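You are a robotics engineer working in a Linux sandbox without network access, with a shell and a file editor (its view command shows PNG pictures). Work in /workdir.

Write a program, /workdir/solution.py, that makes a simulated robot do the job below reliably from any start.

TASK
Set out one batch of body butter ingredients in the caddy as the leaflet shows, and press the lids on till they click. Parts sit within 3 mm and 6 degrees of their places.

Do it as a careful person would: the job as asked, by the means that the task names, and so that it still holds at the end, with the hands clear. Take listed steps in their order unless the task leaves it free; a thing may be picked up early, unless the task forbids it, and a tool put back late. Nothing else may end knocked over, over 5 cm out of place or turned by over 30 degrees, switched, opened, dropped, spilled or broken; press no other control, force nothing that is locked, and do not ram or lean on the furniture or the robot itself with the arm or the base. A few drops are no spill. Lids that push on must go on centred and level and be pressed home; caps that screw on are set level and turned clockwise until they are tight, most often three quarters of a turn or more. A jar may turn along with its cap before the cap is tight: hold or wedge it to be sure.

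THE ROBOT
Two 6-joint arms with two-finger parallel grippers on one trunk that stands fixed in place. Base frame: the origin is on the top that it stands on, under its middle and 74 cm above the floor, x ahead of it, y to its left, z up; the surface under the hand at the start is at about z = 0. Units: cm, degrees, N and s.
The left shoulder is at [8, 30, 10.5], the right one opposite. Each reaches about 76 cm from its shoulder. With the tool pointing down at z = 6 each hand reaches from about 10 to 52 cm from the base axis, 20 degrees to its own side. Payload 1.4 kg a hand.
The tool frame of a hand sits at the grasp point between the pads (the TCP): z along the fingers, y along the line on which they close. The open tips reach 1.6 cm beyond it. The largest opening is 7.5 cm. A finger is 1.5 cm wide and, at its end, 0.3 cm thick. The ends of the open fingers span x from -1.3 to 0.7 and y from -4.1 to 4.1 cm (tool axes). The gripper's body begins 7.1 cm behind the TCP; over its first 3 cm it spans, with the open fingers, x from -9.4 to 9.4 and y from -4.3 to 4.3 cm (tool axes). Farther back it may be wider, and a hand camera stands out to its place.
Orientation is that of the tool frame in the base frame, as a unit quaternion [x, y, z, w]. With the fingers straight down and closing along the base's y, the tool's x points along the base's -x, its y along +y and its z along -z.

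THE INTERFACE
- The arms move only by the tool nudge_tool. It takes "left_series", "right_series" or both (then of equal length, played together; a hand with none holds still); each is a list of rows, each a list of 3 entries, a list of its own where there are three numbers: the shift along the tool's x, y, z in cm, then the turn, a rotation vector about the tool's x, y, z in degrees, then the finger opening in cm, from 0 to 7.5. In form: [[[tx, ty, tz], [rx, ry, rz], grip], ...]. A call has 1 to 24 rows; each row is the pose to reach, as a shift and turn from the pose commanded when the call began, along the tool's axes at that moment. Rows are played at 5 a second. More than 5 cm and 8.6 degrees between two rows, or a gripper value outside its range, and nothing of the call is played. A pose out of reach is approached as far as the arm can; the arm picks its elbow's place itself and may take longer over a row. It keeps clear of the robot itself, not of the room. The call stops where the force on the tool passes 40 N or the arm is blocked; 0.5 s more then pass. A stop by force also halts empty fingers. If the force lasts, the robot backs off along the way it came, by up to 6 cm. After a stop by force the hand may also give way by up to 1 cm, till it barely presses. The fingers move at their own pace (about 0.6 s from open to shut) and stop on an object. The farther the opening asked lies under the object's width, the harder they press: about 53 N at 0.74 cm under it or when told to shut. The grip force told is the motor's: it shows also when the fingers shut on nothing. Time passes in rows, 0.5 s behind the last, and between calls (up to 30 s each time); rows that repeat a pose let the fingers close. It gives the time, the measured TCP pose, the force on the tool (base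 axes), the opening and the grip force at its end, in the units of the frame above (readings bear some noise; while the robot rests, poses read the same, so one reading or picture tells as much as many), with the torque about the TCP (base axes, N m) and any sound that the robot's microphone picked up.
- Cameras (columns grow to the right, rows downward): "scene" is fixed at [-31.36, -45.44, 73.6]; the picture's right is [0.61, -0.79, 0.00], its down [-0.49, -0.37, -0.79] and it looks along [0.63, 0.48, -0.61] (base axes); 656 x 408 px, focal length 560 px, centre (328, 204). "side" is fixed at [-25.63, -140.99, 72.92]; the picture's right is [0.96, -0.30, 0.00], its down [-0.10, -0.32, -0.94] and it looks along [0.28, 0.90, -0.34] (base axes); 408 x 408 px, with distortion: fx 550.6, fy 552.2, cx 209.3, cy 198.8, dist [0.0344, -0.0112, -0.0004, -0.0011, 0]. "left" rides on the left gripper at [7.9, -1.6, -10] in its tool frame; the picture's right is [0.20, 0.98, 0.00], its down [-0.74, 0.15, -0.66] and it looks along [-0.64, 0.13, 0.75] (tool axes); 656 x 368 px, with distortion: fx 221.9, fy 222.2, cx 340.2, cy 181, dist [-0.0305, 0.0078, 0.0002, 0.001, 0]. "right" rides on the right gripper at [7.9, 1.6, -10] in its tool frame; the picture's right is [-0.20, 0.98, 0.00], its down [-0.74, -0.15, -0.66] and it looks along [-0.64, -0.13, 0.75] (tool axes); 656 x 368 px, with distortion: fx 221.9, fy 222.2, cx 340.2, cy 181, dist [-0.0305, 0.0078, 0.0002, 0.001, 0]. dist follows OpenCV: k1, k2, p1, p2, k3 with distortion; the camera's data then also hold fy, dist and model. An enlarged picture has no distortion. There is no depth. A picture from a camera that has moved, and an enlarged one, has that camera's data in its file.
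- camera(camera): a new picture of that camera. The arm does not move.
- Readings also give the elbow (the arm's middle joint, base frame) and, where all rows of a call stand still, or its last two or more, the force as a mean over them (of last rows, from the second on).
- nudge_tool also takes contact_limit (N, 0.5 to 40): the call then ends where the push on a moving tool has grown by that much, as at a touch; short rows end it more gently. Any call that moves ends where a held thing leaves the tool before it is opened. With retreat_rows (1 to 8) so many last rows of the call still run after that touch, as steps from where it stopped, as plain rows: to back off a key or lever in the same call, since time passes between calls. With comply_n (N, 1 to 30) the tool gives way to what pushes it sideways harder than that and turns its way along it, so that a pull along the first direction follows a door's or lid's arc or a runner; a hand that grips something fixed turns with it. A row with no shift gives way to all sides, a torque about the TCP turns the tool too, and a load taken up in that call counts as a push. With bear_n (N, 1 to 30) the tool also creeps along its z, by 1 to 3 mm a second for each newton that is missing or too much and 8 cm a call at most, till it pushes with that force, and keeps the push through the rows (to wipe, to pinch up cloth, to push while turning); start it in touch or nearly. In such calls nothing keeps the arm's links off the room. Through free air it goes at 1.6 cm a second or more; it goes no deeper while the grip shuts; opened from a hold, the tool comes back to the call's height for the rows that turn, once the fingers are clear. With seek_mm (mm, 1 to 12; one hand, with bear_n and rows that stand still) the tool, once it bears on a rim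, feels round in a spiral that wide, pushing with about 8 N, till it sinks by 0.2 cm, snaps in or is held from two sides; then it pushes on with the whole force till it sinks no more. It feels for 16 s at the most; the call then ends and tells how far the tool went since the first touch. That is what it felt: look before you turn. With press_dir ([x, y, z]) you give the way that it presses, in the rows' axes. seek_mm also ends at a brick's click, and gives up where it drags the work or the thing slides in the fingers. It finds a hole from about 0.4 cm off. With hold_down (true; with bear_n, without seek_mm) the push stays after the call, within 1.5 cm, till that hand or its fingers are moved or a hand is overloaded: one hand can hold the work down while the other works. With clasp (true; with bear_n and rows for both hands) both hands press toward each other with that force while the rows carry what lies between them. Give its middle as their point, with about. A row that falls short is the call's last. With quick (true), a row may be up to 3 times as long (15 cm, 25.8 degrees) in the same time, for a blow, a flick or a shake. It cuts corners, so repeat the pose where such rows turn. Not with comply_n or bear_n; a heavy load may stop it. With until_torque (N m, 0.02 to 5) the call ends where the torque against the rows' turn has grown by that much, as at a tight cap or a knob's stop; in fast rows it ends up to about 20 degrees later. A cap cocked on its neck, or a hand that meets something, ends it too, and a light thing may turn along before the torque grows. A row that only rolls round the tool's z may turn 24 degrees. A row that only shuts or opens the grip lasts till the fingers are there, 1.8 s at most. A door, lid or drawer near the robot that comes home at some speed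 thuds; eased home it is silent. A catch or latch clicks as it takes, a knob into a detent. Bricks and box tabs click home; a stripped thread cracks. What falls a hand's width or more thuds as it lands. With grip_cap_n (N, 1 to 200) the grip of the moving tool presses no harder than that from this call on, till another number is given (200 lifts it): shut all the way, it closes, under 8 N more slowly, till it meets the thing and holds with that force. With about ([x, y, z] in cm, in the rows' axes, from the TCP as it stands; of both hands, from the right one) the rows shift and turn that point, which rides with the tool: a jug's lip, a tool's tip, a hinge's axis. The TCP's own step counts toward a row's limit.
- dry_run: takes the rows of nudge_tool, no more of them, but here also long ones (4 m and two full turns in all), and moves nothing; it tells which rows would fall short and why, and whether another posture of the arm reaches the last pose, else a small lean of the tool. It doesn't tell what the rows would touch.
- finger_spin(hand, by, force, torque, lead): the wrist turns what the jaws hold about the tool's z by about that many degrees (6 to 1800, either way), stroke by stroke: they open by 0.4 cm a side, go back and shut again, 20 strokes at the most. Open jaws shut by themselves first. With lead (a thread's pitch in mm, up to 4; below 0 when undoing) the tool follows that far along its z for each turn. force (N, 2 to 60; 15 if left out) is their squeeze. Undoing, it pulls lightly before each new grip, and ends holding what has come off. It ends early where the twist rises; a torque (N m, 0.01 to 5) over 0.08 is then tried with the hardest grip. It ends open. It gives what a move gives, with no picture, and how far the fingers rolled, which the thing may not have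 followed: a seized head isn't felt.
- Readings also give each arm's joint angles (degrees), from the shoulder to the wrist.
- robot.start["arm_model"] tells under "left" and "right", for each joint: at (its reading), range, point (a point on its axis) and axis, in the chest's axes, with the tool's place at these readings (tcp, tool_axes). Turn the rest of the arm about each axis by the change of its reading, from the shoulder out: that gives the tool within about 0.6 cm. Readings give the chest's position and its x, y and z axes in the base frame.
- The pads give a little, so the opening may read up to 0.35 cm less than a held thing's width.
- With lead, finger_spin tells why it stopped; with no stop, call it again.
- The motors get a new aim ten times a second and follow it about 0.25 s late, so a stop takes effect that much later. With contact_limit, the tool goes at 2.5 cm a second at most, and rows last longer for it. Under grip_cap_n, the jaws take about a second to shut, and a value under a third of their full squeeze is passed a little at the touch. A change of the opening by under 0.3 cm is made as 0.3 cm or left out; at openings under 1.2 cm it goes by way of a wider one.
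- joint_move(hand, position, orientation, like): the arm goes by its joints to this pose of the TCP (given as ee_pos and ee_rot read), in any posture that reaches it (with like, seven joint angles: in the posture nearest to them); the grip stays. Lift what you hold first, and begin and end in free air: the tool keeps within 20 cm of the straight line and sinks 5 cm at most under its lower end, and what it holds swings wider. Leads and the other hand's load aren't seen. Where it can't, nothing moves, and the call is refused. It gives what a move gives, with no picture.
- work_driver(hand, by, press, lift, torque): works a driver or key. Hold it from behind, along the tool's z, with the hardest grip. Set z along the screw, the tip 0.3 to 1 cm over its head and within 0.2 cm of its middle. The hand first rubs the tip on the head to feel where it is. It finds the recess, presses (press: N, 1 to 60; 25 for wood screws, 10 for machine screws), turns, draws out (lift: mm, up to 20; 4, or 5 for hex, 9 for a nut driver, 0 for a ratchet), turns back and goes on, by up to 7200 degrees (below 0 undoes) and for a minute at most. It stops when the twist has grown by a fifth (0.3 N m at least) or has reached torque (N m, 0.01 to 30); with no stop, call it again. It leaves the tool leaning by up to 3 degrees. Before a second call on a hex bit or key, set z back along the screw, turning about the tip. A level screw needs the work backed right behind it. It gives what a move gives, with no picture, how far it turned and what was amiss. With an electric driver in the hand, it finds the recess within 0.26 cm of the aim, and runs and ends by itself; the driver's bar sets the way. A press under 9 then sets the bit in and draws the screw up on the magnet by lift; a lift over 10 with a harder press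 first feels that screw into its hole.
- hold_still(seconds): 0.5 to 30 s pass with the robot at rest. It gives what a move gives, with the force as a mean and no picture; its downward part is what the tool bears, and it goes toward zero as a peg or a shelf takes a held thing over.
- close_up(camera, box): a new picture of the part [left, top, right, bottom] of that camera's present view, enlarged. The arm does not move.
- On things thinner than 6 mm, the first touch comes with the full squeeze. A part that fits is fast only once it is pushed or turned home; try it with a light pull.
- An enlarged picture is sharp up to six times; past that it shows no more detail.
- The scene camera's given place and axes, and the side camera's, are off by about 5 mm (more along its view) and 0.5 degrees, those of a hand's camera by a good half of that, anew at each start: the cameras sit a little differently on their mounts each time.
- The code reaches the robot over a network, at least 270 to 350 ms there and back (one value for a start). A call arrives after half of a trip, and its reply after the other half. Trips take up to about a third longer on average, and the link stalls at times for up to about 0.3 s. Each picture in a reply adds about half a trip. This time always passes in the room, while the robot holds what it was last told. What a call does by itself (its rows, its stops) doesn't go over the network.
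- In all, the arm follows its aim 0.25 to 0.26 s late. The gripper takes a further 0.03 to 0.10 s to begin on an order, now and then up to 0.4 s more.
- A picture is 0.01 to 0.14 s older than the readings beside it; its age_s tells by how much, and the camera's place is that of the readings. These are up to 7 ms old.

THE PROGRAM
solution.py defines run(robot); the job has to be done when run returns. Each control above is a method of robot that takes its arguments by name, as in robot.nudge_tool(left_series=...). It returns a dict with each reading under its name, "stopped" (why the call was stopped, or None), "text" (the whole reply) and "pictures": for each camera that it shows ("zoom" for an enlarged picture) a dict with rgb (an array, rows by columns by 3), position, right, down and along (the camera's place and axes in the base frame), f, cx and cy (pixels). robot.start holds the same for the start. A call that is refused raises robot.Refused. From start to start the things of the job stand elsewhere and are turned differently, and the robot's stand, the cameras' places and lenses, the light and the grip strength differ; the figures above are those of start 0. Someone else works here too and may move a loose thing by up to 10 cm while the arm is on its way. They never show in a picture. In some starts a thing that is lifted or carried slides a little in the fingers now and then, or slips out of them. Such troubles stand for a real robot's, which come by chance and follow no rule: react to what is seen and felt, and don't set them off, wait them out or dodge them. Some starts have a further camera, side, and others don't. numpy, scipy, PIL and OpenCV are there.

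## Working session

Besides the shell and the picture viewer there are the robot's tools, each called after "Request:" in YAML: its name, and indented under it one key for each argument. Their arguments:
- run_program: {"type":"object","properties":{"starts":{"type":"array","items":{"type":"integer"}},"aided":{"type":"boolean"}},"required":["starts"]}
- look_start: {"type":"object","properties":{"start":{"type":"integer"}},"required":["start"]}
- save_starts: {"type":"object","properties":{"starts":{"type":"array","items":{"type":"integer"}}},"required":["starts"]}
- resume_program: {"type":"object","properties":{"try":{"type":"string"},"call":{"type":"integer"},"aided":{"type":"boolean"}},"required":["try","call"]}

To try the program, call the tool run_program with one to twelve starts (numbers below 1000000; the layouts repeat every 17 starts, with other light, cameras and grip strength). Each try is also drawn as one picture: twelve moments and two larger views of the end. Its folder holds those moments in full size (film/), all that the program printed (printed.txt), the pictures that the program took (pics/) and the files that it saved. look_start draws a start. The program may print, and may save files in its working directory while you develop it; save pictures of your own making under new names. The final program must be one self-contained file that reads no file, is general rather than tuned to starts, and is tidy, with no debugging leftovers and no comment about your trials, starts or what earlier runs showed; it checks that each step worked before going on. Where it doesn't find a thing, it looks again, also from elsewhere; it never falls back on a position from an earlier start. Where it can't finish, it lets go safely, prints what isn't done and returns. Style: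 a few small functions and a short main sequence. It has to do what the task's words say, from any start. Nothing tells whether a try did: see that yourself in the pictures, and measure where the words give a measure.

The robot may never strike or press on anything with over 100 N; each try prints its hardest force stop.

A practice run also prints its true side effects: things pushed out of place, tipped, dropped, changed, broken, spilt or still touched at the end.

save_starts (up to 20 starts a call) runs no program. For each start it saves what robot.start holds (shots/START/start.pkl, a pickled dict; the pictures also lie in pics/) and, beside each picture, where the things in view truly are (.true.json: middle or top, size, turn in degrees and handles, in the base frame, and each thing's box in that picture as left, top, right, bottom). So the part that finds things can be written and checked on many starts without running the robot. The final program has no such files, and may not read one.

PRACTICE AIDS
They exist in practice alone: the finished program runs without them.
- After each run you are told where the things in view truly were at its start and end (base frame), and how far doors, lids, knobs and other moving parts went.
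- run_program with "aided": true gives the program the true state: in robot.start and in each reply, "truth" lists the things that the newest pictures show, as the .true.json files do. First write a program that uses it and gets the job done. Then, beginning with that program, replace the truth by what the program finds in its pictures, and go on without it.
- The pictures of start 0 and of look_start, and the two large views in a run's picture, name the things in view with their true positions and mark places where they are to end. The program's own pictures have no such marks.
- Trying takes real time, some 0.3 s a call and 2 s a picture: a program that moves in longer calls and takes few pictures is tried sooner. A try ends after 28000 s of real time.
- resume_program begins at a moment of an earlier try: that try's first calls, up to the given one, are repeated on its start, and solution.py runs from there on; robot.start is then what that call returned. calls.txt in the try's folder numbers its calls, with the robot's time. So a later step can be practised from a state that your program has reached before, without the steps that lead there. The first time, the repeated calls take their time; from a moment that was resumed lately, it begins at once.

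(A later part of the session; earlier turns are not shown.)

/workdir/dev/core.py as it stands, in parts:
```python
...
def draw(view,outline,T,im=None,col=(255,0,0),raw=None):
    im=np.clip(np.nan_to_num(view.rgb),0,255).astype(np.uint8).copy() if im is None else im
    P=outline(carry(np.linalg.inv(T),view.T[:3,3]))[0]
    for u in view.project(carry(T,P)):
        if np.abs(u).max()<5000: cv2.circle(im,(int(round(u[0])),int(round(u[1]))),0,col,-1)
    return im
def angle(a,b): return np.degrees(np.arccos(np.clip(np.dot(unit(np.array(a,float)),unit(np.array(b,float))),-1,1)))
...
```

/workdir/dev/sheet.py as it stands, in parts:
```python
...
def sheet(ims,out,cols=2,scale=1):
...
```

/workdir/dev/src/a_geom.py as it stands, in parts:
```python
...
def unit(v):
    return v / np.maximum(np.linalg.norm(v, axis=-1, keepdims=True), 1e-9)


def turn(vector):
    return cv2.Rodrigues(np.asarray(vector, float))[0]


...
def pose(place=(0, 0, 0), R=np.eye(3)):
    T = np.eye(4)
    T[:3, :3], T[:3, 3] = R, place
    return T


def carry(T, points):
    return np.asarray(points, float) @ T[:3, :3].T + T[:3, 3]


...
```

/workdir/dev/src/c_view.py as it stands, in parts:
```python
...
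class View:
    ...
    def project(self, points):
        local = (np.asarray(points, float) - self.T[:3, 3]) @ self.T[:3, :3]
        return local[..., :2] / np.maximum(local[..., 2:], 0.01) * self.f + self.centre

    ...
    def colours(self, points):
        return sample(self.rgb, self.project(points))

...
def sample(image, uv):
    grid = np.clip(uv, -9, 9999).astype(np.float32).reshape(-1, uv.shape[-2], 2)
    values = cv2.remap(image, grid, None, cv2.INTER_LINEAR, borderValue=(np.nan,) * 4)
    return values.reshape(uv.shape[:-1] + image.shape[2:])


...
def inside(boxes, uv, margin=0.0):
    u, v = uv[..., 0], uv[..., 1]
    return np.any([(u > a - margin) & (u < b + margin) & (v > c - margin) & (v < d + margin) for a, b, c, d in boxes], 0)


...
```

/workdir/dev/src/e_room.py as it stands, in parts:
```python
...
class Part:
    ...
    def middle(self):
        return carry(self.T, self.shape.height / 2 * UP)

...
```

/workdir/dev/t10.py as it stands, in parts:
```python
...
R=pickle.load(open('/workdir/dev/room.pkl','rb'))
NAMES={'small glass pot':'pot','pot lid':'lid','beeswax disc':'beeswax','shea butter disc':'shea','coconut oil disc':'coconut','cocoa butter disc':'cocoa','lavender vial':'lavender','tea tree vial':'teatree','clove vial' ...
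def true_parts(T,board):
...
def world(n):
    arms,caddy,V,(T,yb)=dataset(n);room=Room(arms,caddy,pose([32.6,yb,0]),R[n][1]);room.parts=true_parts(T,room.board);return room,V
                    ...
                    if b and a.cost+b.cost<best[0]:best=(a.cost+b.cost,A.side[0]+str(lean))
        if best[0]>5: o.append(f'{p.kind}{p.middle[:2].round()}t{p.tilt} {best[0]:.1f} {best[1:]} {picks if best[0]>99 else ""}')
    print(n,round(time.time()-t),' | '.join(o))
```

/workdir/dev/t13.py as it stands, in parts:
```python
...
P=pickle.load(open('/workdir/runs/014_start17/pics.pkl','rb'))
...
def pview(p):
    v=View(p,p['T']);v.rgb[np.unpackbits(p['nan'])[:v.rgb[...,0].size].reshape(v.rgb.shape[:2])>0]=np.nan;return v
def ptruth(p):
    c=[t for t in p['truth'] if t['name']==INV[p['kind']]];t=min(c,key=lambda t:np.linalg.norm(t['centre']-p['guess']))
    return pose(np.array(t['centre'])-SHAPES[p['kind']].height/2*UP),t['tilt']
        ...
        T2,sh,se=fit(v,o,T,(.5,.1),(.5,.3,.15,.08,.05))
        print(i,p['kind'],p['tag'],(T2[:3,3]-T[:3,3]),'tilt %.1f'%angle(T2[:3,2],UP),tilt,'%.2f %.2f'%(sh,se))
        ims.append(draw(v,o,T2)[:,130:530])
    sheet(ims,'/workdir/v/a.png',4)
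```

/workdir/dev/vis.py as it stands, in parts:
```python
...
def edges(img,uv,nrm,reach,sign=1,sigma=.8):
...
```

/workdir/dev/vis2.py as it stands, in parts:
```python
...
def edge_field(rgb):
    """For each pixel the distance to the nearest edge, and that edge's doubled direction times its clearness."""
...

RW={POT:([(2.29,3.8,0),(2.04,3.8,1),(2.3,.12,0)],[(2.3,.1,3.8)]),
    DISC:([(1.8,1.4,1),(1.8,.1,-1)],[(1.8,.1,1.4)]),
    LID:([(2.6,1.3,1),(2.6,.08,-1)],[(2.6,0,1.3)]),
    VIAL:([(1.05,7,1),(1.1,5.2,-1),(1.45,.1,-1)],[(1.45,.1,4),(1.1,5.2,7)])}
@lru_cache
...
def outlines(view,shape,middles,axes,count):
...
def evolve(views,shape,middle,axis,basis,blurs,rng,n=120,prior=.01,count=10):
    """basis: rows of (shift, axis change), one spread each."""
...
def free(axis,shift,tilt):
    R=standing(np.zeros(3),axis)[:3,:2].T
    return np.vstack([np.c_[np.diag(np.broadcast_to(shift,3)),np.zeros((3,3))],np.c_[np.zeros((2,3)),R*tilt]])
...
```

```bash
cd /workdir/dev; sed -i 's/POT:(\[(2.29,3.8,0),(2.04,3.8,1),(2.3,.12,0)\],\[(2.3,.1,3.8)\])/POT:([(2.3,3.8,0),(2.06,3.8,0),(2.3,.12,-1),(2.3,.37,0)],[(2.3,.1,3.8)])/; s/VIAL:(\[(1.05,7,1),(1.1,5.2,-1),(1.45,.1,-1)\],\[(1.45,.1,4),(1.1,5.2,7)\])/VIAL:([(1.0,7,1),(1.07,5.2,-1),(1.45,.15,-1)],[(1.45,.1,4),(1.08,5.2,7)])/' vis2.py
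cat > t17.py <<'E'
from vis2 import *
from t13 import P,pview,ptruth
rng=np.random.default_rng(0);C=pose([35.6,19,3.5],turn(-np.pi/2*UP));ims=[]
for i in range(0,len(P),2):
    p=P[i]
    if p['tag'] not in('servo','set','after','pressed'):continue
    v=pview(p);v.edges=edge_field(v.rgb);S=SHAPES[p['kind']];m=ptruth(p)[0][:3,3]+S.height/2*UP;w=pview(P[i+1])
    c,sh,se=fit(w,caddy_outline,C,(.5,.015),(.5,.3,.15,.1))
    f=max((evolve([v],S,m,UP,free(UP,.3,.05),np.geomspace(.2,.02,25),rng,prior=.003,count=20) for k in range(4)),key=lambda r:r[2])
    print(i,p['kind'],p['tag'],'caddy',c[:3,3]-C[:3,3],'%.1f %.2f %.2f'%(angle(c[:3,2],UP),sh,se),'rel err',carry(C@np.linalg.inv(c),f[0])-m,'tilt %.1f'%angle(f[1],c[:3,2]),'%.2f'%f[2])
    if i in(12,46,98,114):ims.append(draw(w,caddy_outline,c))
sheet(ims,'/workdir/v/a.png',2)
E
python3 t17.py
```

```text
6 pot servo caddy [ 0.11 -0.15  0.03] 0.7 1.00 0.84 rel err [-0.1   0.03  0.02] tilt 1.4 0.65
8 pot servo caddy [0.1  0.03 0.05] 0.8 1.00 0.90 rel err [-0.03 -0.01 -0.02] tilt 1.4 0.61
10 pot servo caddy [ 0.11 -0.    0.07] 0.8 1.00 0.86 rel err [ 0.01  0.05 -0.05] tilt 1.4 0.62
12 pot servo caddy [ 0.1  -0.04  0.04] 0.8 1.00 0.82 rel err [-0.02  0.02 -0.02] tilt 1.7 0.64
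14 pot set caddy [ 0.1  -0.    0.05] 0.8 1.00 0.89 rel err [ 0.01  0.02 -0.02] tilt 1.7 0.47
16 pot after caddy [ 0.07 -0.03  0.04] 0.8 1.00 0.74 rel err [-0.03 -0.02  0.08] tilt 0.3 0.64
24 pot servo caddy [ 0.2  -0.08  0.03] 0.6 1.00 0.34 rel err [-0.   -0.01 -0.03] tilt 0.7 0.58
26 pot servo caddy [ 0.19 -0.04 -0.  ] 0.6 1.00 0.37 rel err [ 0.04 -0.01 -0.  ] tilt 0.5 0.58
28 pot servo caddy [ 0.2  -0.1  -0.01] 0.7 1.00 0.36 rel err [-0.    0.02 -0.03] tilt 0.7 0.57
30 pot servo caddy [ 0.12 -0.18  0.  ] 0.6 1.00 0.37 rel err [-0.04  0.06 -0.05] tilt 0.9 0.58
32 pot set caddy [ 0.14 -0.16 -0.03] 0.7 1.00 0.43 rel err [0.   0.01 0.05] tilt 0.4 0.41
34 pot after caddy [ 0.13 -0.18  0.02] 0.5 1.00 0.29 rel err [-0.    0.01  0.04] tilt 0.1 0.49
42 shea servo caddy [ 0.09 -0.18  0.02] 0.7 1.00 0.75 rel err [ 0.09  0.01 -0.12] tilt 1.3 0.59
44 shea servo caddy [ 0.13 -0.12  0.02] 0.8 1.00 0.74 rel err [ 0.07 -0.04 -0.09] tilt 0.8 0.60
46 shea servo caddy [ 0.11 -0.06  0.02] 1.0 1.00 0.72 rel err [ 0.02 -0.07 -0.06] tilt 0.5 0.63
48 shea servo caddy [ 0.14 -0.02  0.02] 0.9 1.00 0.73 rel err [ 0.07 -0.01 -0.07] tilt 0.8 0.63
50 shea set caddy [ 0.13 -0.06  0.01] 0.9 1.00 0.74 rel err [ 0.02 -0.02 -0.07] tilt 1.1 0.58
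52 shea after caddy [ 0.14 -0.08  0.02] 0.4 1.00 0.56 rel err [ 0.08  0.   -0.13] tilt 0.8 0.66
60 shea servo caddy [ 0.16 -0.    0.03] 0.7 1.00 0.74 rel err [ 0.14  0.   -0.13] tilt 1.5 0.55
62 shea servo caddy [ 0.16 -0.01  0.05] 0.8 1.00 0.73 rel err [ 0.1  -0.03 -0.02] tilt 2.6 0.57
64 shea set caddy [ 0.13 -0.02  0.01] 0.8 1.00 0.76 rel err [ 0.13 -0.05 -0.13] tilt 1.5 0.63
66 shea after caddy [ 0.13 -0.05  0.02] 0.9 1.00 0.56 rel err [ 0.03 -0.01 -0.06] tilt 0.6 0.53
74 coconut servo caddy [ 0.13 -0.09  0.02] 0.6 1.00 0.41 rel err [ 0.04 -0.02 -0.1 ] tilt 1.5 0.58
76 coconut servo caddy [ 0.18 -0.03  0.  ] 0.7 0.98 0.42 rel err [ 0.01 -0.01 -0.02] tilt 0.8 0.64
78 coconut servo caddy [ 0.19 -0.01 -0.01] 0.7 1.00 0.34 rel err [ 0.02 -0.02  0.02] tilt 2.4 0.54
80 coconut servo caddy [ 0.2  -0.02  0.03] 0.8 1.00 0.35 rel err [-0.02  0.01 -0.01] tilt 1.0 0.62
82 coconut set caddy [ 0.17 -0.03  0.  ] 0.9 0.98 0.41 rel err [ 0.01 -0.05 -0.05] tilt 0.8 0.63
84 coconut after caddy [ 0.17 -0.04  0.01] 0.5 1.00 0.30 rel err [ 0.08  0.02 -0.13] tilt 0.3 0.69
92 lid servo caddy [ 0.07 -0.13  0.04] 0.7 1.00 0.77 rel err [-0.07  0.04 -0.07] tilt 1.1 0.63
94 lid servo caddy [ 0.07 -0.14  0.03] 0.7 1.00 0.79 rel err [ 0.01  0.04 -0.12] tilt 0.9 0.60
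96 lid servo caddy [ 0.1  -0.07  0.02] 0.6 1.00 0.79 rel err [-0.04  0.02 -0.11] tilt 0.4 0.60
98 lid servo caddy [ 0.13 -0.    0.03] 0.7 1.00 0.79 rel err [-0.05  0.02 -0.1 ] tilt 0.5 0.60
100 lid set caddy [ 0.13 -0.02  0.01] 0.7 1.00 0.80 rel err [-0.07 -0.02 -0.08] tilt 0.4 0.51
102 lid pressed caddy [ 0.07 -0.03 -0.26] 1.2 1.00 0.80 rel err [-0.08  0.07 -0.04] tilt 0.8 0.56
104 lid after caddy [ 0.18 -0.02  0.  ] 1.0 1.00 0.65 rel err [-0.08 -0.01 -0.05] tilt 0.9 0.65
112 teatree servo caddy [ 0.08 -0.12  0.  ] 0.7 0.92 0.90 rel err [ 0.02 -0.05 -0.1 ] tilt 0.7 0.54
114 teatree servo caddy [ 0.1  -0.05 -0.1 ] 0.8 0.93 0.90 rel err [ 0.01 -0.06  0.05] tilt 0.9 0.52
116 teatree set caddy [ 0.1  -0.04  0.01] 0.6 0.93 0.84 rel err [-0.04  0.04 -0.05] tilt 0.6 0.39
118 teatree after caddy [ 0.09 -0.12 -0.03] 0.6 0.93 0.99 rel err [0.03 0.06 0.27] tilt 6.9 0.42
```

View /workdir/v/a.png

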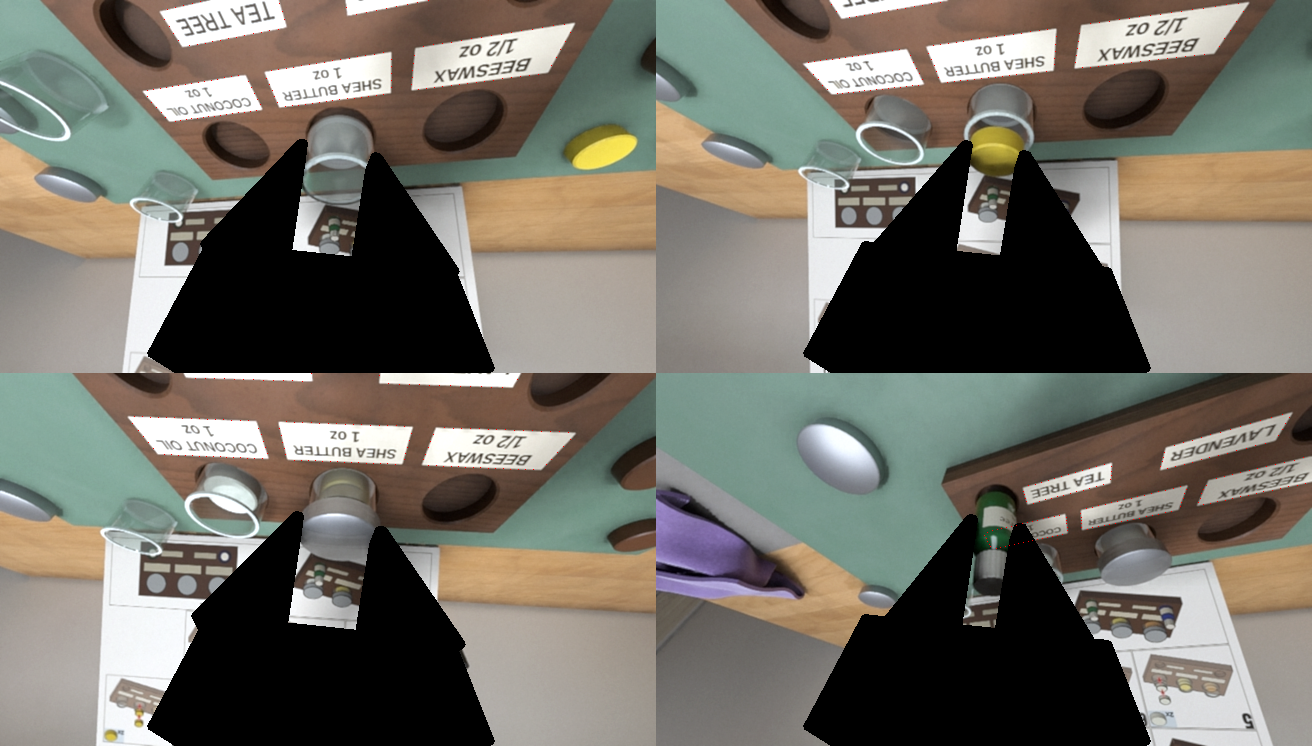

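```bash
cd /workdir/dev; cat >> vis2.py <<'E'

def meet(view,uv,height):
    rays=np.c_[(uv.real-view.centre[0])/view.f,(uv.imag-view.centre[1])/view.f,np.ones(len(uv))]@view.T[:3,:3].T
    p=view.T[:3,3]+rays*((height-view.T[2,3])/np.minimum(rays[:,2:],-1e-3))
    return p[:,0]+1j*p[:,1]
def ring_votes(views,radius,height):
    votes,seen=0,1.0
    bins=[np.r_[g-STEP/2,g[-1]+STEP/2] for g in(GRID[:,0,0],GRID[0,:,1])]
    for view in views:
        v,u=np.nonzero(view.edges[...,0]==0);doubled=view.edges[v,u,1]+1j*view.edges[v,u,2]
        at=meet(view,u+1j*v,height);along=meet(view,u+1j*v+np.exp(.5j*np.angle(doubled)),height)-at
        size=np.abs(along);along/=size+1e-9;w=np.abs(doubled)*size*(size<.6)
        c=np.r_[at+1j*radius*along,at-1j*radius*along]
        maps=[np.histogram2d(c.real,c.imag,bins,weights=np.tile(x,2))[0] for x in(w,w*(along**2).real,w*(along**2).imag)]
        a,b,c=(cv2.GaussianBlur(m,(0,0),1.1) for m in maps)
        votes=votes+a-np.hypot(b,c)
        p=np.dstack([GRID,np.full(GRID.shape[:2],height)]);seen=seen+np.isfinite(view.colours(p)[...,0])*(np.linalg.norm(p-view.T[:3,3],axis=2)<55)
    return votes/seen/radius
E
cat > t18.py <<'E'
from vis2 import *
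ims=[]
for n in map(int,sys.argv[1:]):
    room,V=world(n);V=[v for v in V if v.f<300];t=time.time()
    for v in V:v.edges=edge_field(v.rgb)
    out=[]
    for S,r,h in((POT,2.2,4.3),(LID,2.6,1.8),(DISC,1.8,1.9),(VIAL,1.05,7.4)):
        M=ring_votes(V,r,h);ims.append(np.clip(M*1500,0,255).astype('u1')[::-1,::-1])
        l=(GRID-room.caddy[:2,3])@room.caddy[:2,:2];M[inside([CADDY],l)]=0;M[GRID[...,0]>52]=0
        pk=np.argwhere((M==maximum_filter(M,7))&(M>0));pk=pk[np.argsort(-M[tuple(pk.T)])];xy=GRID[tuple(pk.T)]
        rk=[]
        for p in room.parts:
            if p.shape is S:
                d=np.linalg.norm(xy-carry(p.T,S.height*UP)[:2],axis=1);k=np.argmax(d<1.5) if d.min()<1.5 else -1;rk.append(f'{k}:{M[tuple(pk[k])]*100:.0f}'+(f't{p.tilt}' if p.tilt>5 else ''))
        out.append(' '.join(rk)+f' [20th {M[tuple(pk[20])]*100:.0f}]')
    print(n,'%.1f'%(time.time()-t),' | '.join(out))
sheet(ims[:12],'/workdir/v/a.png',4)
E
python3 t18.py 4 10 15 0 1 2 3 5 6 7 8 9 11 12 13 14 16
```

```text
4 1.7 2:45 0:58 1:47t23 [20th 15] | 31:12t19 1:40 0:51 [20th 15] | 36:15t23 3:50 1:52 4:49 0:58 2:50 5:43 [20th 20] | 160:14t90 -1:0t90 0:75 [20th 25]
10 1.9 1:73 2:68 0:88 [20th 15] | 11:21t21 0:43 1:35t15 [20th 16] | 4:51 5:45 0:68 6:38 1:63 3:55 2:58 [20th 21] | 23:27 1:47 0:50 [20th 27]
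15 1.7 2:56 0:73 1:59 [20th 14] | 13:17t14 1:44 0:50 [20th 15] | 5:42 2:54 6:35t24 4:46t31 0:64 1:58 3:54 [20th 18] | 1:42 2:41 0:50 [20th 24]
0 1.6 2:29 0:68 1:54 [20th 12] | 2:38 1:38 0:51 [20th 12] | 1:62 6:49 2:60 4:55 0:83 3:57 5:52 [20th 17] | 3:35 0:38 2:35 [20th 22]
1 1.6 1:76 0:76 2:42t28 [20th 12] | 4:22t22 0:48 1:41 [20th 12] | 5:44 2:48 4:45 3:47t23 0:57 1:51 6:38 [20th 17] | 0:52 2:40 1:41 [20th 22]
2 1.7 0:79 2:70 1:70 [20th 14] | 13:19t15 1:45 0:53 [20th 14] | 4:48 3:49 2:49 5:41 0:57 1:50 6:40 [20th 18] | 1:45 0:47 2:43 [20th 25]
3 1.7 2:57 1:59 0:96 [20th 12] | 3:41 0:48 1:47 [20th 13] | 5:37t28 8:33 3:47t34 1:54 2:49 4:45 9:32 [20th 17] | 3:44 1:47 4:37 [20th 23]
5 1.6 1:74 0:75 2:54t18 [20th 13] | 8:20t20 0:60 1:51 [20th 11] | 6:41 2:50 0:62 4:48 1:58 3:49 5:46 [20th 19] | 1:43 0:47 2:40 [20th 25]
6 1.8 2:46 0:72 1:69 [20th 16] | 8:22t18 1:46 0:56t14 [20th 17] | 4:41 5:38 0:52 2:46 8:37 1:48 7:37 [20th 24] | -1:0t90 0:50 2:40 [20th 30]
7 1.6 2:58 1:58 0:66t20 [20th 13] | 13:17t21 2:34 0:54 [20th 14] | 6:47 4:56 1:66 3:57 0:82 2:59 5:51 [20th 17] | 1:49 19:25 0:63 [20th 25]
8 1.7 2:47 1:63 0:63 [20th 13] | 0:48 2:41 1:46t16 [20th 14] | 2:45 5:41 3:45 1:53 0:58 6:40 7:38 [20th 21] | 0:46 2:40 4:34 [20th 24]
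9 1.7 1:53 0:64 2:46 [20th 12] | 2:25t21 1:34 0:53 [20th 15] | 7:32t24 6:35 3:45 0:50 2:46 1:47 4:41 [20th 20] | 1:46 2:43 0:48 [20th 25]
11 1.7 2:65 0:78 1:70 [20th 14] | -1:0t20 1:42 0:45 [20th 13] | 1:44 10:30 3:42 2:43 4:38t24 5:35 0:46 [20th 19] | 0:45 1:42 3:36 [20th 24]
12 1.6 2:48 1:62 0:79 [20th 13] | 0:44 1:43 2:38 [20th 13] | 6:47 1:68 0:69 5:48 2:68 3:57 4:51 [20th 18] | 1:41 2:41 0:50 [20th 23]
13 1.7 2:50 1:71 0:73 [20th 14] | 1:46 2:40 0:50t13 [20th 14] | 11:25t33 0:47 6:39 5:42 2:45t28 3:44 4:42 [20th 20] | 2:38 0:44 3:37 [20th 23]
14 1.6 1:53 0:69 2:52 [20th 14] | 1:43 6:21t20 0:48 [20th 14] | 4:42 1:61 0:73 7:31t23 5:40t27 2:55 3:53 [20th 17] | 2:41 3:41 0:47 [20th 24]
16 1.6 2:48 1:53 0:58t17 [20th 13] | 13:16t15 0:45 2:29t19 [20th 14] | 0:78 3:53 4:48 5:42 1:58 2:55 6:35 [20th 18] | 1:54 8:30 0:80 [20th 23]
```

View /workdir/v/a.png

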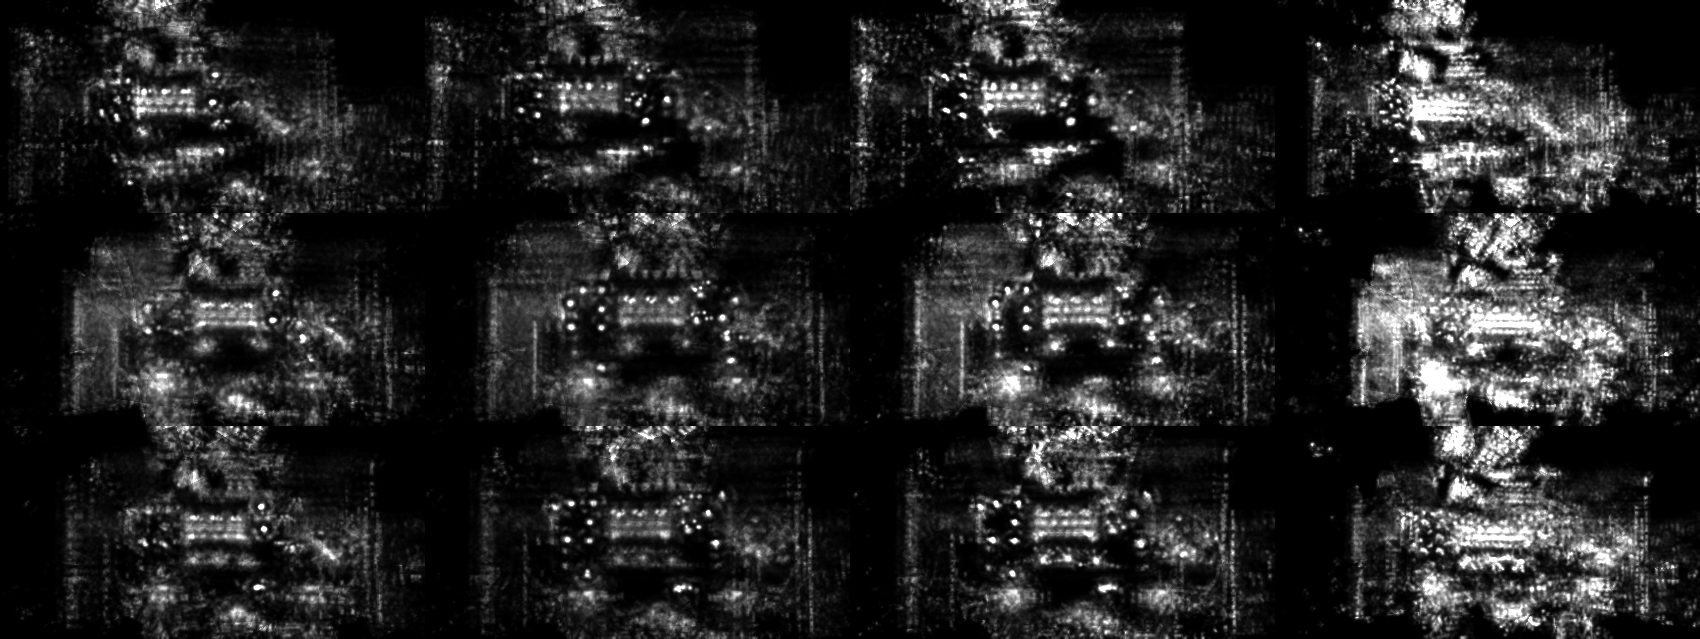

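```bash
cd /workdir/dev; cat > t19.py <<'E'
from vis2 import *
ims=[]
for n,kind in ((4,'lid'),(11,'lid'),(16,'lid'),(7,'lid'),(4,'lavender'),(6,'lavender')):
    room,V=world(n);V=[v for v in V if v.f<300]
    p=max([p for p in room.parts if p.kind==kind],key=lambda p:(p.tilt if n!=16 else p.tilt==15));print(n,p.middle,p.tilt)
    V=sorted([v for v in V if np.isfinite(v.colours(p.middle[None])).all()],key=lambda v:np.linalg.norm(v.T[:3,3]-p.middle))[:4]
    for v in V:
        e=edge_field(v.rgb);u=v.project(p.middle)
        for im in (np.nan_to_num(v.rgb),np.dstack([np.nan_to_num(np.hypot(e[...,1],e[...,2])*(e[...,0]<.5))*255]*3)):
            ims.append(cv2.resize(cv2.getRectSubPix(np.clip(im,0,255).astype('u1'),(100,100),tuple(map(float,u))),None,fx=2,fy=2,interpolation=cv2.INTER_NEAREST))
    ims+=[ims[-1]*0]*(-len(ims)%8)
sheet(ims,'/workdir/v/a.png',8)
E
python3 t19.py
```

```text
4 [45.6 -4.7  1.5] 19
11 [ 48.2 -31.9   1.5] 20
16 [48.4 -3.   1.3] 15
7 [ 49.  -20.2   1.5] 21
4 [13.1 20.3  1.5] 90
6 [ 10.8 -13.6   1.5] 90
```

View /workdir/v/a.png

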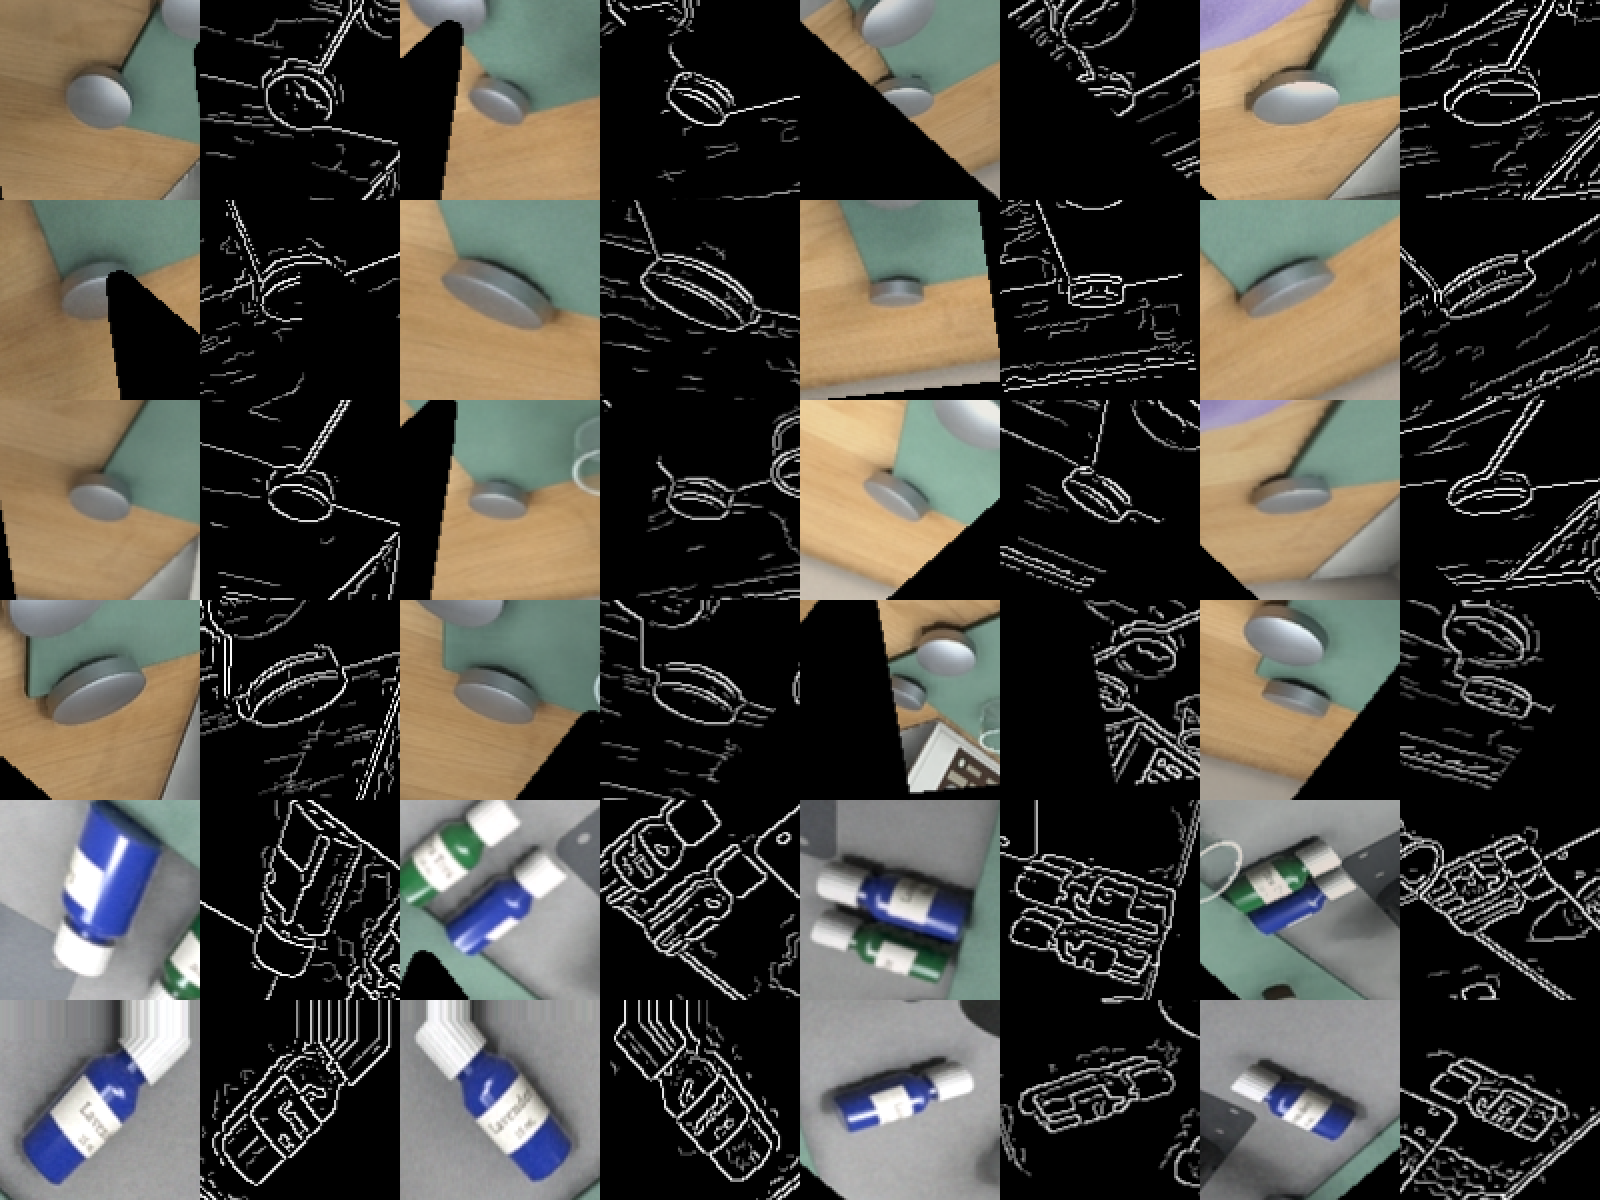

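```bash
cd /workdir/dev; cat >> vis2.py <<'E'
def ring_votes(views,radius,height,blur=1.1,power=4):
    votes,seen=0,1.0
    bins=[np.r_[g-STEP/2,g[-1]+STEP/2] for g in(GRID[:,0,0],GRID[0,:,1])]
    for view in views:
        v,u=np.nonzero(view.edges[...,0]==0);doubled=view.edges[v,u,1]+1j*view.edges[v,u,2]
        at=meet(view,u+1j*v,height);along=meet(view,u+1j*v+np.exp(.5j*np.angle(doubled)),height)-at
        size=np.abs(along);along/=size+1e-9;w=np.abs(doubled)**power*size*(size<.6)
        c=np.r_[at+1j*radius*along,at-1j*radius*along]
        maps=[np.histogram2d(c.real,c.imag,bins,weights=np.tile(x,2))[0] for x in(w,w*(along**2).real,w*(along**2).imag)]
        a,b,c=(cv2.GaussianBlur(m,(0,0),blur) for m in maps)
        votes=votes+a-np.hypot(b,c)
        p=np.dstack([GRID,np.full(GRID.shape[:2],height)]);seen=seen+np.isfinite(view.colours(p)[...,0])*(np.linalg.norm(p-view.T[:3,3],axis=2)<55)
    return votes/seen
E
cat > t18.py <<'E'
from vis2 import *
ims=[]
for n in map(int,sys.argv[1:]):
    room,V=world(n);V=[v for v in V if v.f<300];t=time.time()
    for v in V:v.edges=edge_field(v.rgb)
    out=[]
    for S,r,h,b in((LID,2.4,1.8,2),(LID,1.8,1.8,2.5),(VIAL,1.05,7.4,1),(VIAL,1.4,2,3)):
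        M=ring_votes(V,r,h,b);ims.append(np.clip(M*600,0,255).astype('u1')[::-1,::-1])
        l=(GRID-room.caddy[:2,3])@room.caddy[:2,:2];M[inside([CADDY],l)]=0;M[GRID[...,0]>52]=0
        pk=np.argwhere((M==maximum_filter(M,7))&(M>0));pk=pk[np.argsort(-M[tuple(pk.T)])];xy=GRID[tuple(pk.T)]
        rk=[]
        for p in room.parts:
            if p.shape is S:
                d=np.linalg.norm(xy-p.middle[:2],axis=1);k=np.argmax(d<2) if d.min()<2 else -1;rk.append(f'{k}:{M[tuple(pk[k])]*100:.0f}'+(f't{p.tilt}' if p.tilt>5 else ''))
        out.append(' '.join(rk)+f' [{M[tuple(pk[20])]*100:.0f}]')
    print(n,'%.1f'%(time.time()-t),' | '.join(out))
sheet(ims[:12],'/workdir/v/a.png',4)
E
python3 t18.py 4 10 15 0 1 2 3 5 6 7 8 9 11 12 13 14 16
```

```text
4 1.8 31:17t19 5:38 0:45 [20] | 45:12t19 10:24 8:26 [16] | 22:22t90 7:28t90 0:77 [23] | 1:30t90 0:40t90 2:26 [17]
10 1.9 14:25t21 2:43 4:42t15 [20] | 20:17t21 7:27 4:31t15 [17] | 5:28 1:48 0:50 [21] | 32:14 20:18 6:23 [18]
15 1.8 13:22t14 6:38 0:48 [20] | 27:15t14 9:23 6:29 [17] | 1:42 2:40 0:54 [21] | 12:19 8:20 6:22 [15]
0 1.7 2:41 5:33 1:45 [18] | 7:25 12:21 6:25 [15] | 2:35 0:40 3:33 [19] | 11:18 18:16 6:19 [15]
1 1.7 10:28t22 0:46 2:37 [20] | 13:21t22 3:27 10:23 [17] | 0:55 2:40 1:42 [20] | 20:16 4:22 2:22 [16]
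2 1.8 12:23t15 3:38 0:44 [20] | 27:16t15 9:24 5:26 [17] | 1:48 0:50 2:44 [20] | 2:23 5:21 3:22 [16]
3 1.7 1:43 2:41 3:41 [19] | 3:29 5:27 10:24 [18] | 1:46 2:42 4:36 [20] | 17:17 12:18 4:22 [15]
5 1.8 11:26t20 0:53 1:41 [20] | 20:17t20 3:30 10:25 [17] | 1:44 0:47 2:41 [21] | 1:25 13:19 7:21 [16]
6 1.9 17:26t18 2:44 0:53t14 [23] | 29:17t18 7:27 2:35t14 [21] | 25:21t90 0:53 1:41 [22] | 0:35t90 15:19 7:22 [18]
7 1.7 10:25t21 5:37 1:52 [19] | 15:19t21 9:25 5:29 [17] | 1:51 9:28 0:66 [22] | 16:17 22:15 2:25 [15]
8 1.8 1:43 2:41 0:45t16 [21] | 9:25 6:26 2:29t16 [19] | 0:47 1:40 2:34 [19] | 17:18 9:20 4:21 [17]
9 1.7 5:32t21 3:34 0:51 [21] | 9:24t21 11:23 0:34 [19] | 0:50 2:44 1:47 [19] | 18:18 27:15 9:19 [17]
11 1.7 -1:0t20 1:38 0:40 [20] | -1:0t20 5:26 6:26 [17] | 0:49 1:44 2:36 [20] | 12:19 6:20 2:22 [17]
12 1.7 5:40 2:44 7:39 [19] | 10:23 8:27 9:24 [17] | 1:44 2:42 0:51 [20] | 17:16 5:23 6:22 [15]
13 1.8 1:45 2:44 0:50t13 [20] | 5:28 4:29 0:31t13 [18] | 1:41 0:45 2:35 [18] | 6:22 10:20 7:21 [18]
14 1.6 3:41 9:26t20 1:46 [20] | 7:23 15:19t20 5:27 [16] | 1:42 2:39 0:51 [20] | 2:24 4:22 12:18 [16]
16 1.6 11:24t15 0:43 8:28t19 [19] | 18:18t15 8:25 17:18t19 [17] | 1:55 5:30 0:87 [21] | 7:22 3:24 6:23 [15]
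```

View /workdir/v/a.png

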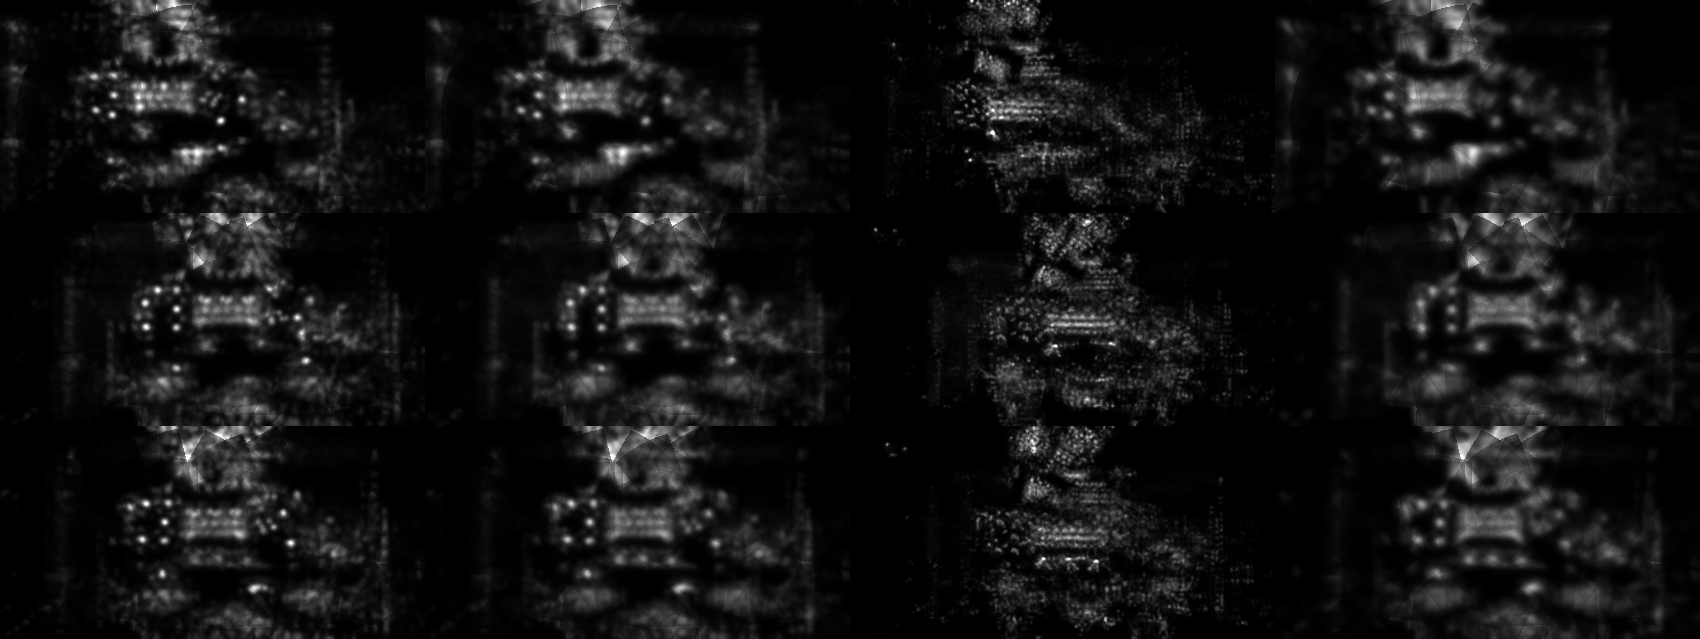

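```bash
cd /workdir/dev; cat >> vis2.py <<'E'

def agree1(view,shape,middles,axes,blur,count):
    uv,shows=outlines(view,shape,middles,axes,count)
    along=uv[...,2:]-uv[...,:-2];size=np.abs(along)+1e-6
    at=uv[...,1:-1].reshape(len(uv),-1)
    f=sample(view.edges,np.dstack([at.real,at.imag])).reshape(*size.shape,3)
    d=(along/size)**2
    scale=(view.f/np.maximum(1,(middles-view.T[:3,3])@view.T[:3,2])).astype(np.float32)
    near=1/(1+(f[...,0]/np.maximum(1.0,blur*scale)[:,None,None])**2)
    value=np.maximum(0,f[...,1]*d.real+f[...,2]*d.imag)**2*near
    w=size*shows[...,None];w/=w.sum((1,2),keepdims=True)
    return np.nansum(value*w,(1,2)),(np.isfinite(value)*w).sum((1,2))
def agreement2(views,shape,middles,axes,blur,count=7):
    total,weight=np.zeros((2,len(middles)))
    for view in views:
        w=np.isfinite(view.colours(middles)[:,0])*np.clip(2.5-np.linalg.norm(middles-view.T[:3,3],axis=1)/22,0,1);i=np.nonzero(w)[0]
        if len(i):
            a,b=agree1(view,shape,middles[i],axes[i],blur,count);total[i]+=a*w[i];weight[i]+=b*w[i]
    return (total+.1)/(weight+.5)
def rests(room,shape):
    g=GRID[::2,::2];floor=BOARD_TOP*inside([BOARD],(g-room.board[:2,3])@room.board[:2,:2])
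    ok=(np.min([np.linalg.norm(g-a.chain.base[:2],axis=2) for a in room.arms],0)<62)&(g[...,0]>0)&(g[...,0]<54)&~inside([CADDY],(g-room.caddy[:2,3])@room.caddy[:2,:2])
    soft=cv2.GaussianBlur(floor,(0,0),1.3);gx,gy=np.gradient(soft,2*STEP)
    edge=ok&(np.hypot(gx,gy)>.02)&(floor==0)
    M=[np.c_[g[ok],floor[ok]+shape.height/2],np.c_[g[edge],0*floor[edge]+.75+shape.height/2]]
    A=[np.tile(UP,(ok.sum(),1)),unit(np.c_[-unit(np.c_[gx[edge],gy[edge]])*.85/shape.radius,np.ones(edge.sum())])]
    if shape is VIAL:
        for a in np.arange(0,6.2,np.pi/6):M.append(np.c_[g[ok],floor[ok]+shape.radius]);A.append(np.tile([np.cos(a),np.sin(a),0],(ok.sum(),1)))
    return np.vstack(M),np.vstack(A)
def peaks(M,s,n,apart=2.5):
    s=s.copy();out=[]
    for _ in range(n):
        i=s.argmax();out.append(i);s[np.linalg.norm(M[:,:2]-M[i,:2],axis=1)<apart]=-1
    return out
E
cat > t20.py <<'E'
from vis2 import *
for n in map(int,sys.argv[1:]):
    room,V=world(n);V=[v for v in V if v.f<300];t=time.time()
    for v in V:v.edges=edge_field(v.rgb)
    out=[]
    for S in(POT,LID,DISC,VIAL):
        M,A=rests(room,S);s=np.concatenate([agreement2(V,S,m,a,.4,6) for m,a in zip(np.array_split(M,len(M)//4000),np.array_split(A,len(M)//4000))]);pk=peaks(M,s,30);rk=[]
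        for p in room.parts:
            if p.shape is S:
                d=np.linalg.norm(M[pk,:2]-p.middle[:2],axis=1);k=np.argmax(d<1.5) if d.min()<1.5 else -1;rk.append(f'{k}:{s[pk[k]]*100:.0f}'+(f't{p.tilt}' if p.tilt>5 else ''))
        out.append(' '.join(rk)+f' [{s[pk[20]]*100:.0f}]')
    print(n,'%.1f'%(time.time()-t),' | '.join(out),flush=True)
E
python3 t20.py 4 10 15 0 1 2 3 5 6 > /tmp/o1 & python3 t20.py 7 8 9 11 12 13 14 16; wait; cat /tmp/o1
```

```text
7 3.0 2:41 1:47 0:47t20 [28] | 3:43t21 1:48 0:56 [31] | 0:75 4:57 2:62 5:55 9:44 1:71 3:59 [36] | 0:38 1:37 10:31 [28]
8 2.9 1:45 0:48 2:42 [28] | 0:53 1:48 6:38t16 [30] | 5:52 3:56 2:60 6:48 0:65 1:61 4:53 [31] | 0:63 1:51 2:39 [29]
9 2.9 2:52 1:53 0:57 [27] | 0:52t21 1:50 3:42 [28] | 5:53t24 0:60 2:59 8:46 3:57 1:60 4:57 [32] | 5:37 1:43 0:46 [29]
11 3.0 2:47 1:51 0:61 [27] | -1:28t20 0:51 2:41 [31] | 4:53 7:47 0:60 2:56 1:56t24 3:56 5:50 [33] | 0:57 2:40 1:43 [28]
12 2.9 1:45 2:45 0:54 [26] | 0:55 1:45 4:42 [30] | 1:65 3:64 7:47 5:57 2:65 4:64 0:66 [35] | 0:44 4:34 28:27 [28]
13 3.1 2:43 1:52 0:59 [27] | 3:43 1:51 0:53t13 [30] | 16:37t33 5:48 0:69 3:53 2:53t28 1:61 4:52 [35] | 1:52 0:55 2:48 [27]
14 2.9 3:42 1:56 0:57 [28] | 0:58 2:51t20 1:56 [31] | 2:70 3:66 6:59 1:71t23 5:64t27 0:77 4:64 [34] | 0:55 1:38 3:36 [29]
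16 3.1 1:51 0:53 2:50t17 [28] | 14:34t15 0:45 1:42t19 [31] | 0:72 4:56 10:44 3:57 1:59 2:59 7:47 [35] | 5:36 2:42 0:59 [30]
4 3.0 2:48 0:54 1:50t23 [27] | 1:44t19 2:43 0:64 [32] | 10:41t23 1:68 0:71 9:42 4:53 2:60 3:56 [33] | 1:52t90 3:37t90 0:54 [30]
10 2.9 2:42 1:57 0:59 [26] | 0:51t21 1:48 3:41t15 [30] | 0:72 4:58 1:66 5:52 3:64 6:46 2:65 [31] | 0:50 1:49 18:29 [28]
15 3.0 1:48 0:49 2:45 [26] | 9:36t14 1:49 0:56 [30] | 3:67 0:69 4:56t24 6:48t31 5:51 1:68 2:67 [32] | 1:37 0:41 22:29 [30]
0 3.1 6:39 1:47 0:50 [27] | 2:43 1:47 0:52 [29] | 3:58 2:63 5:46 8:42 1:66 0:70 4:51 [30] | 1:42 0:50 2:39 [27]
1 3.0 2:51 1:51 0:51t28 [28] | 2:43t22 0:54 1:50 [30] | 0:65 6:51 1:64 3:61t23 2:61 4:60 5:56 [37] | 0:54 1:53 2:41 [28]
2 2.9 2:49 0:53 1:50 [26] | 6:36t15 0:55 1:43 [31] | 4:60 3:62 0:68 8:51 2:62 1:63 5:59 [34] | 3:35 0:50 1:40 [28]
3 3.0 2:53 1:55 0:56 [27] | 0:54 1:49 2:43 [31] | 7:45t28 2:52 9:42t34 1:55 10:42 0:58 5:49 [35] | 1:42 2:39 0:47 [28]
5 3.0 1:53 2:49 0:53t18 [27] | 3:43t20 1:45 0:56 [30] | 4:55 2:58 5:47 6:46 0:74 1:64 3:56 [32] | 3:36 0:49 1:45 [28]
6 2.9 2:44 1:46 0:52 [26] | 1:47t18 0:48 2:44t14 [30] | 0:60 6:46 4:49 3:50 5:47 1:56 2:52 [33] | 0:54t90 1:46 2:45 [28]
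```

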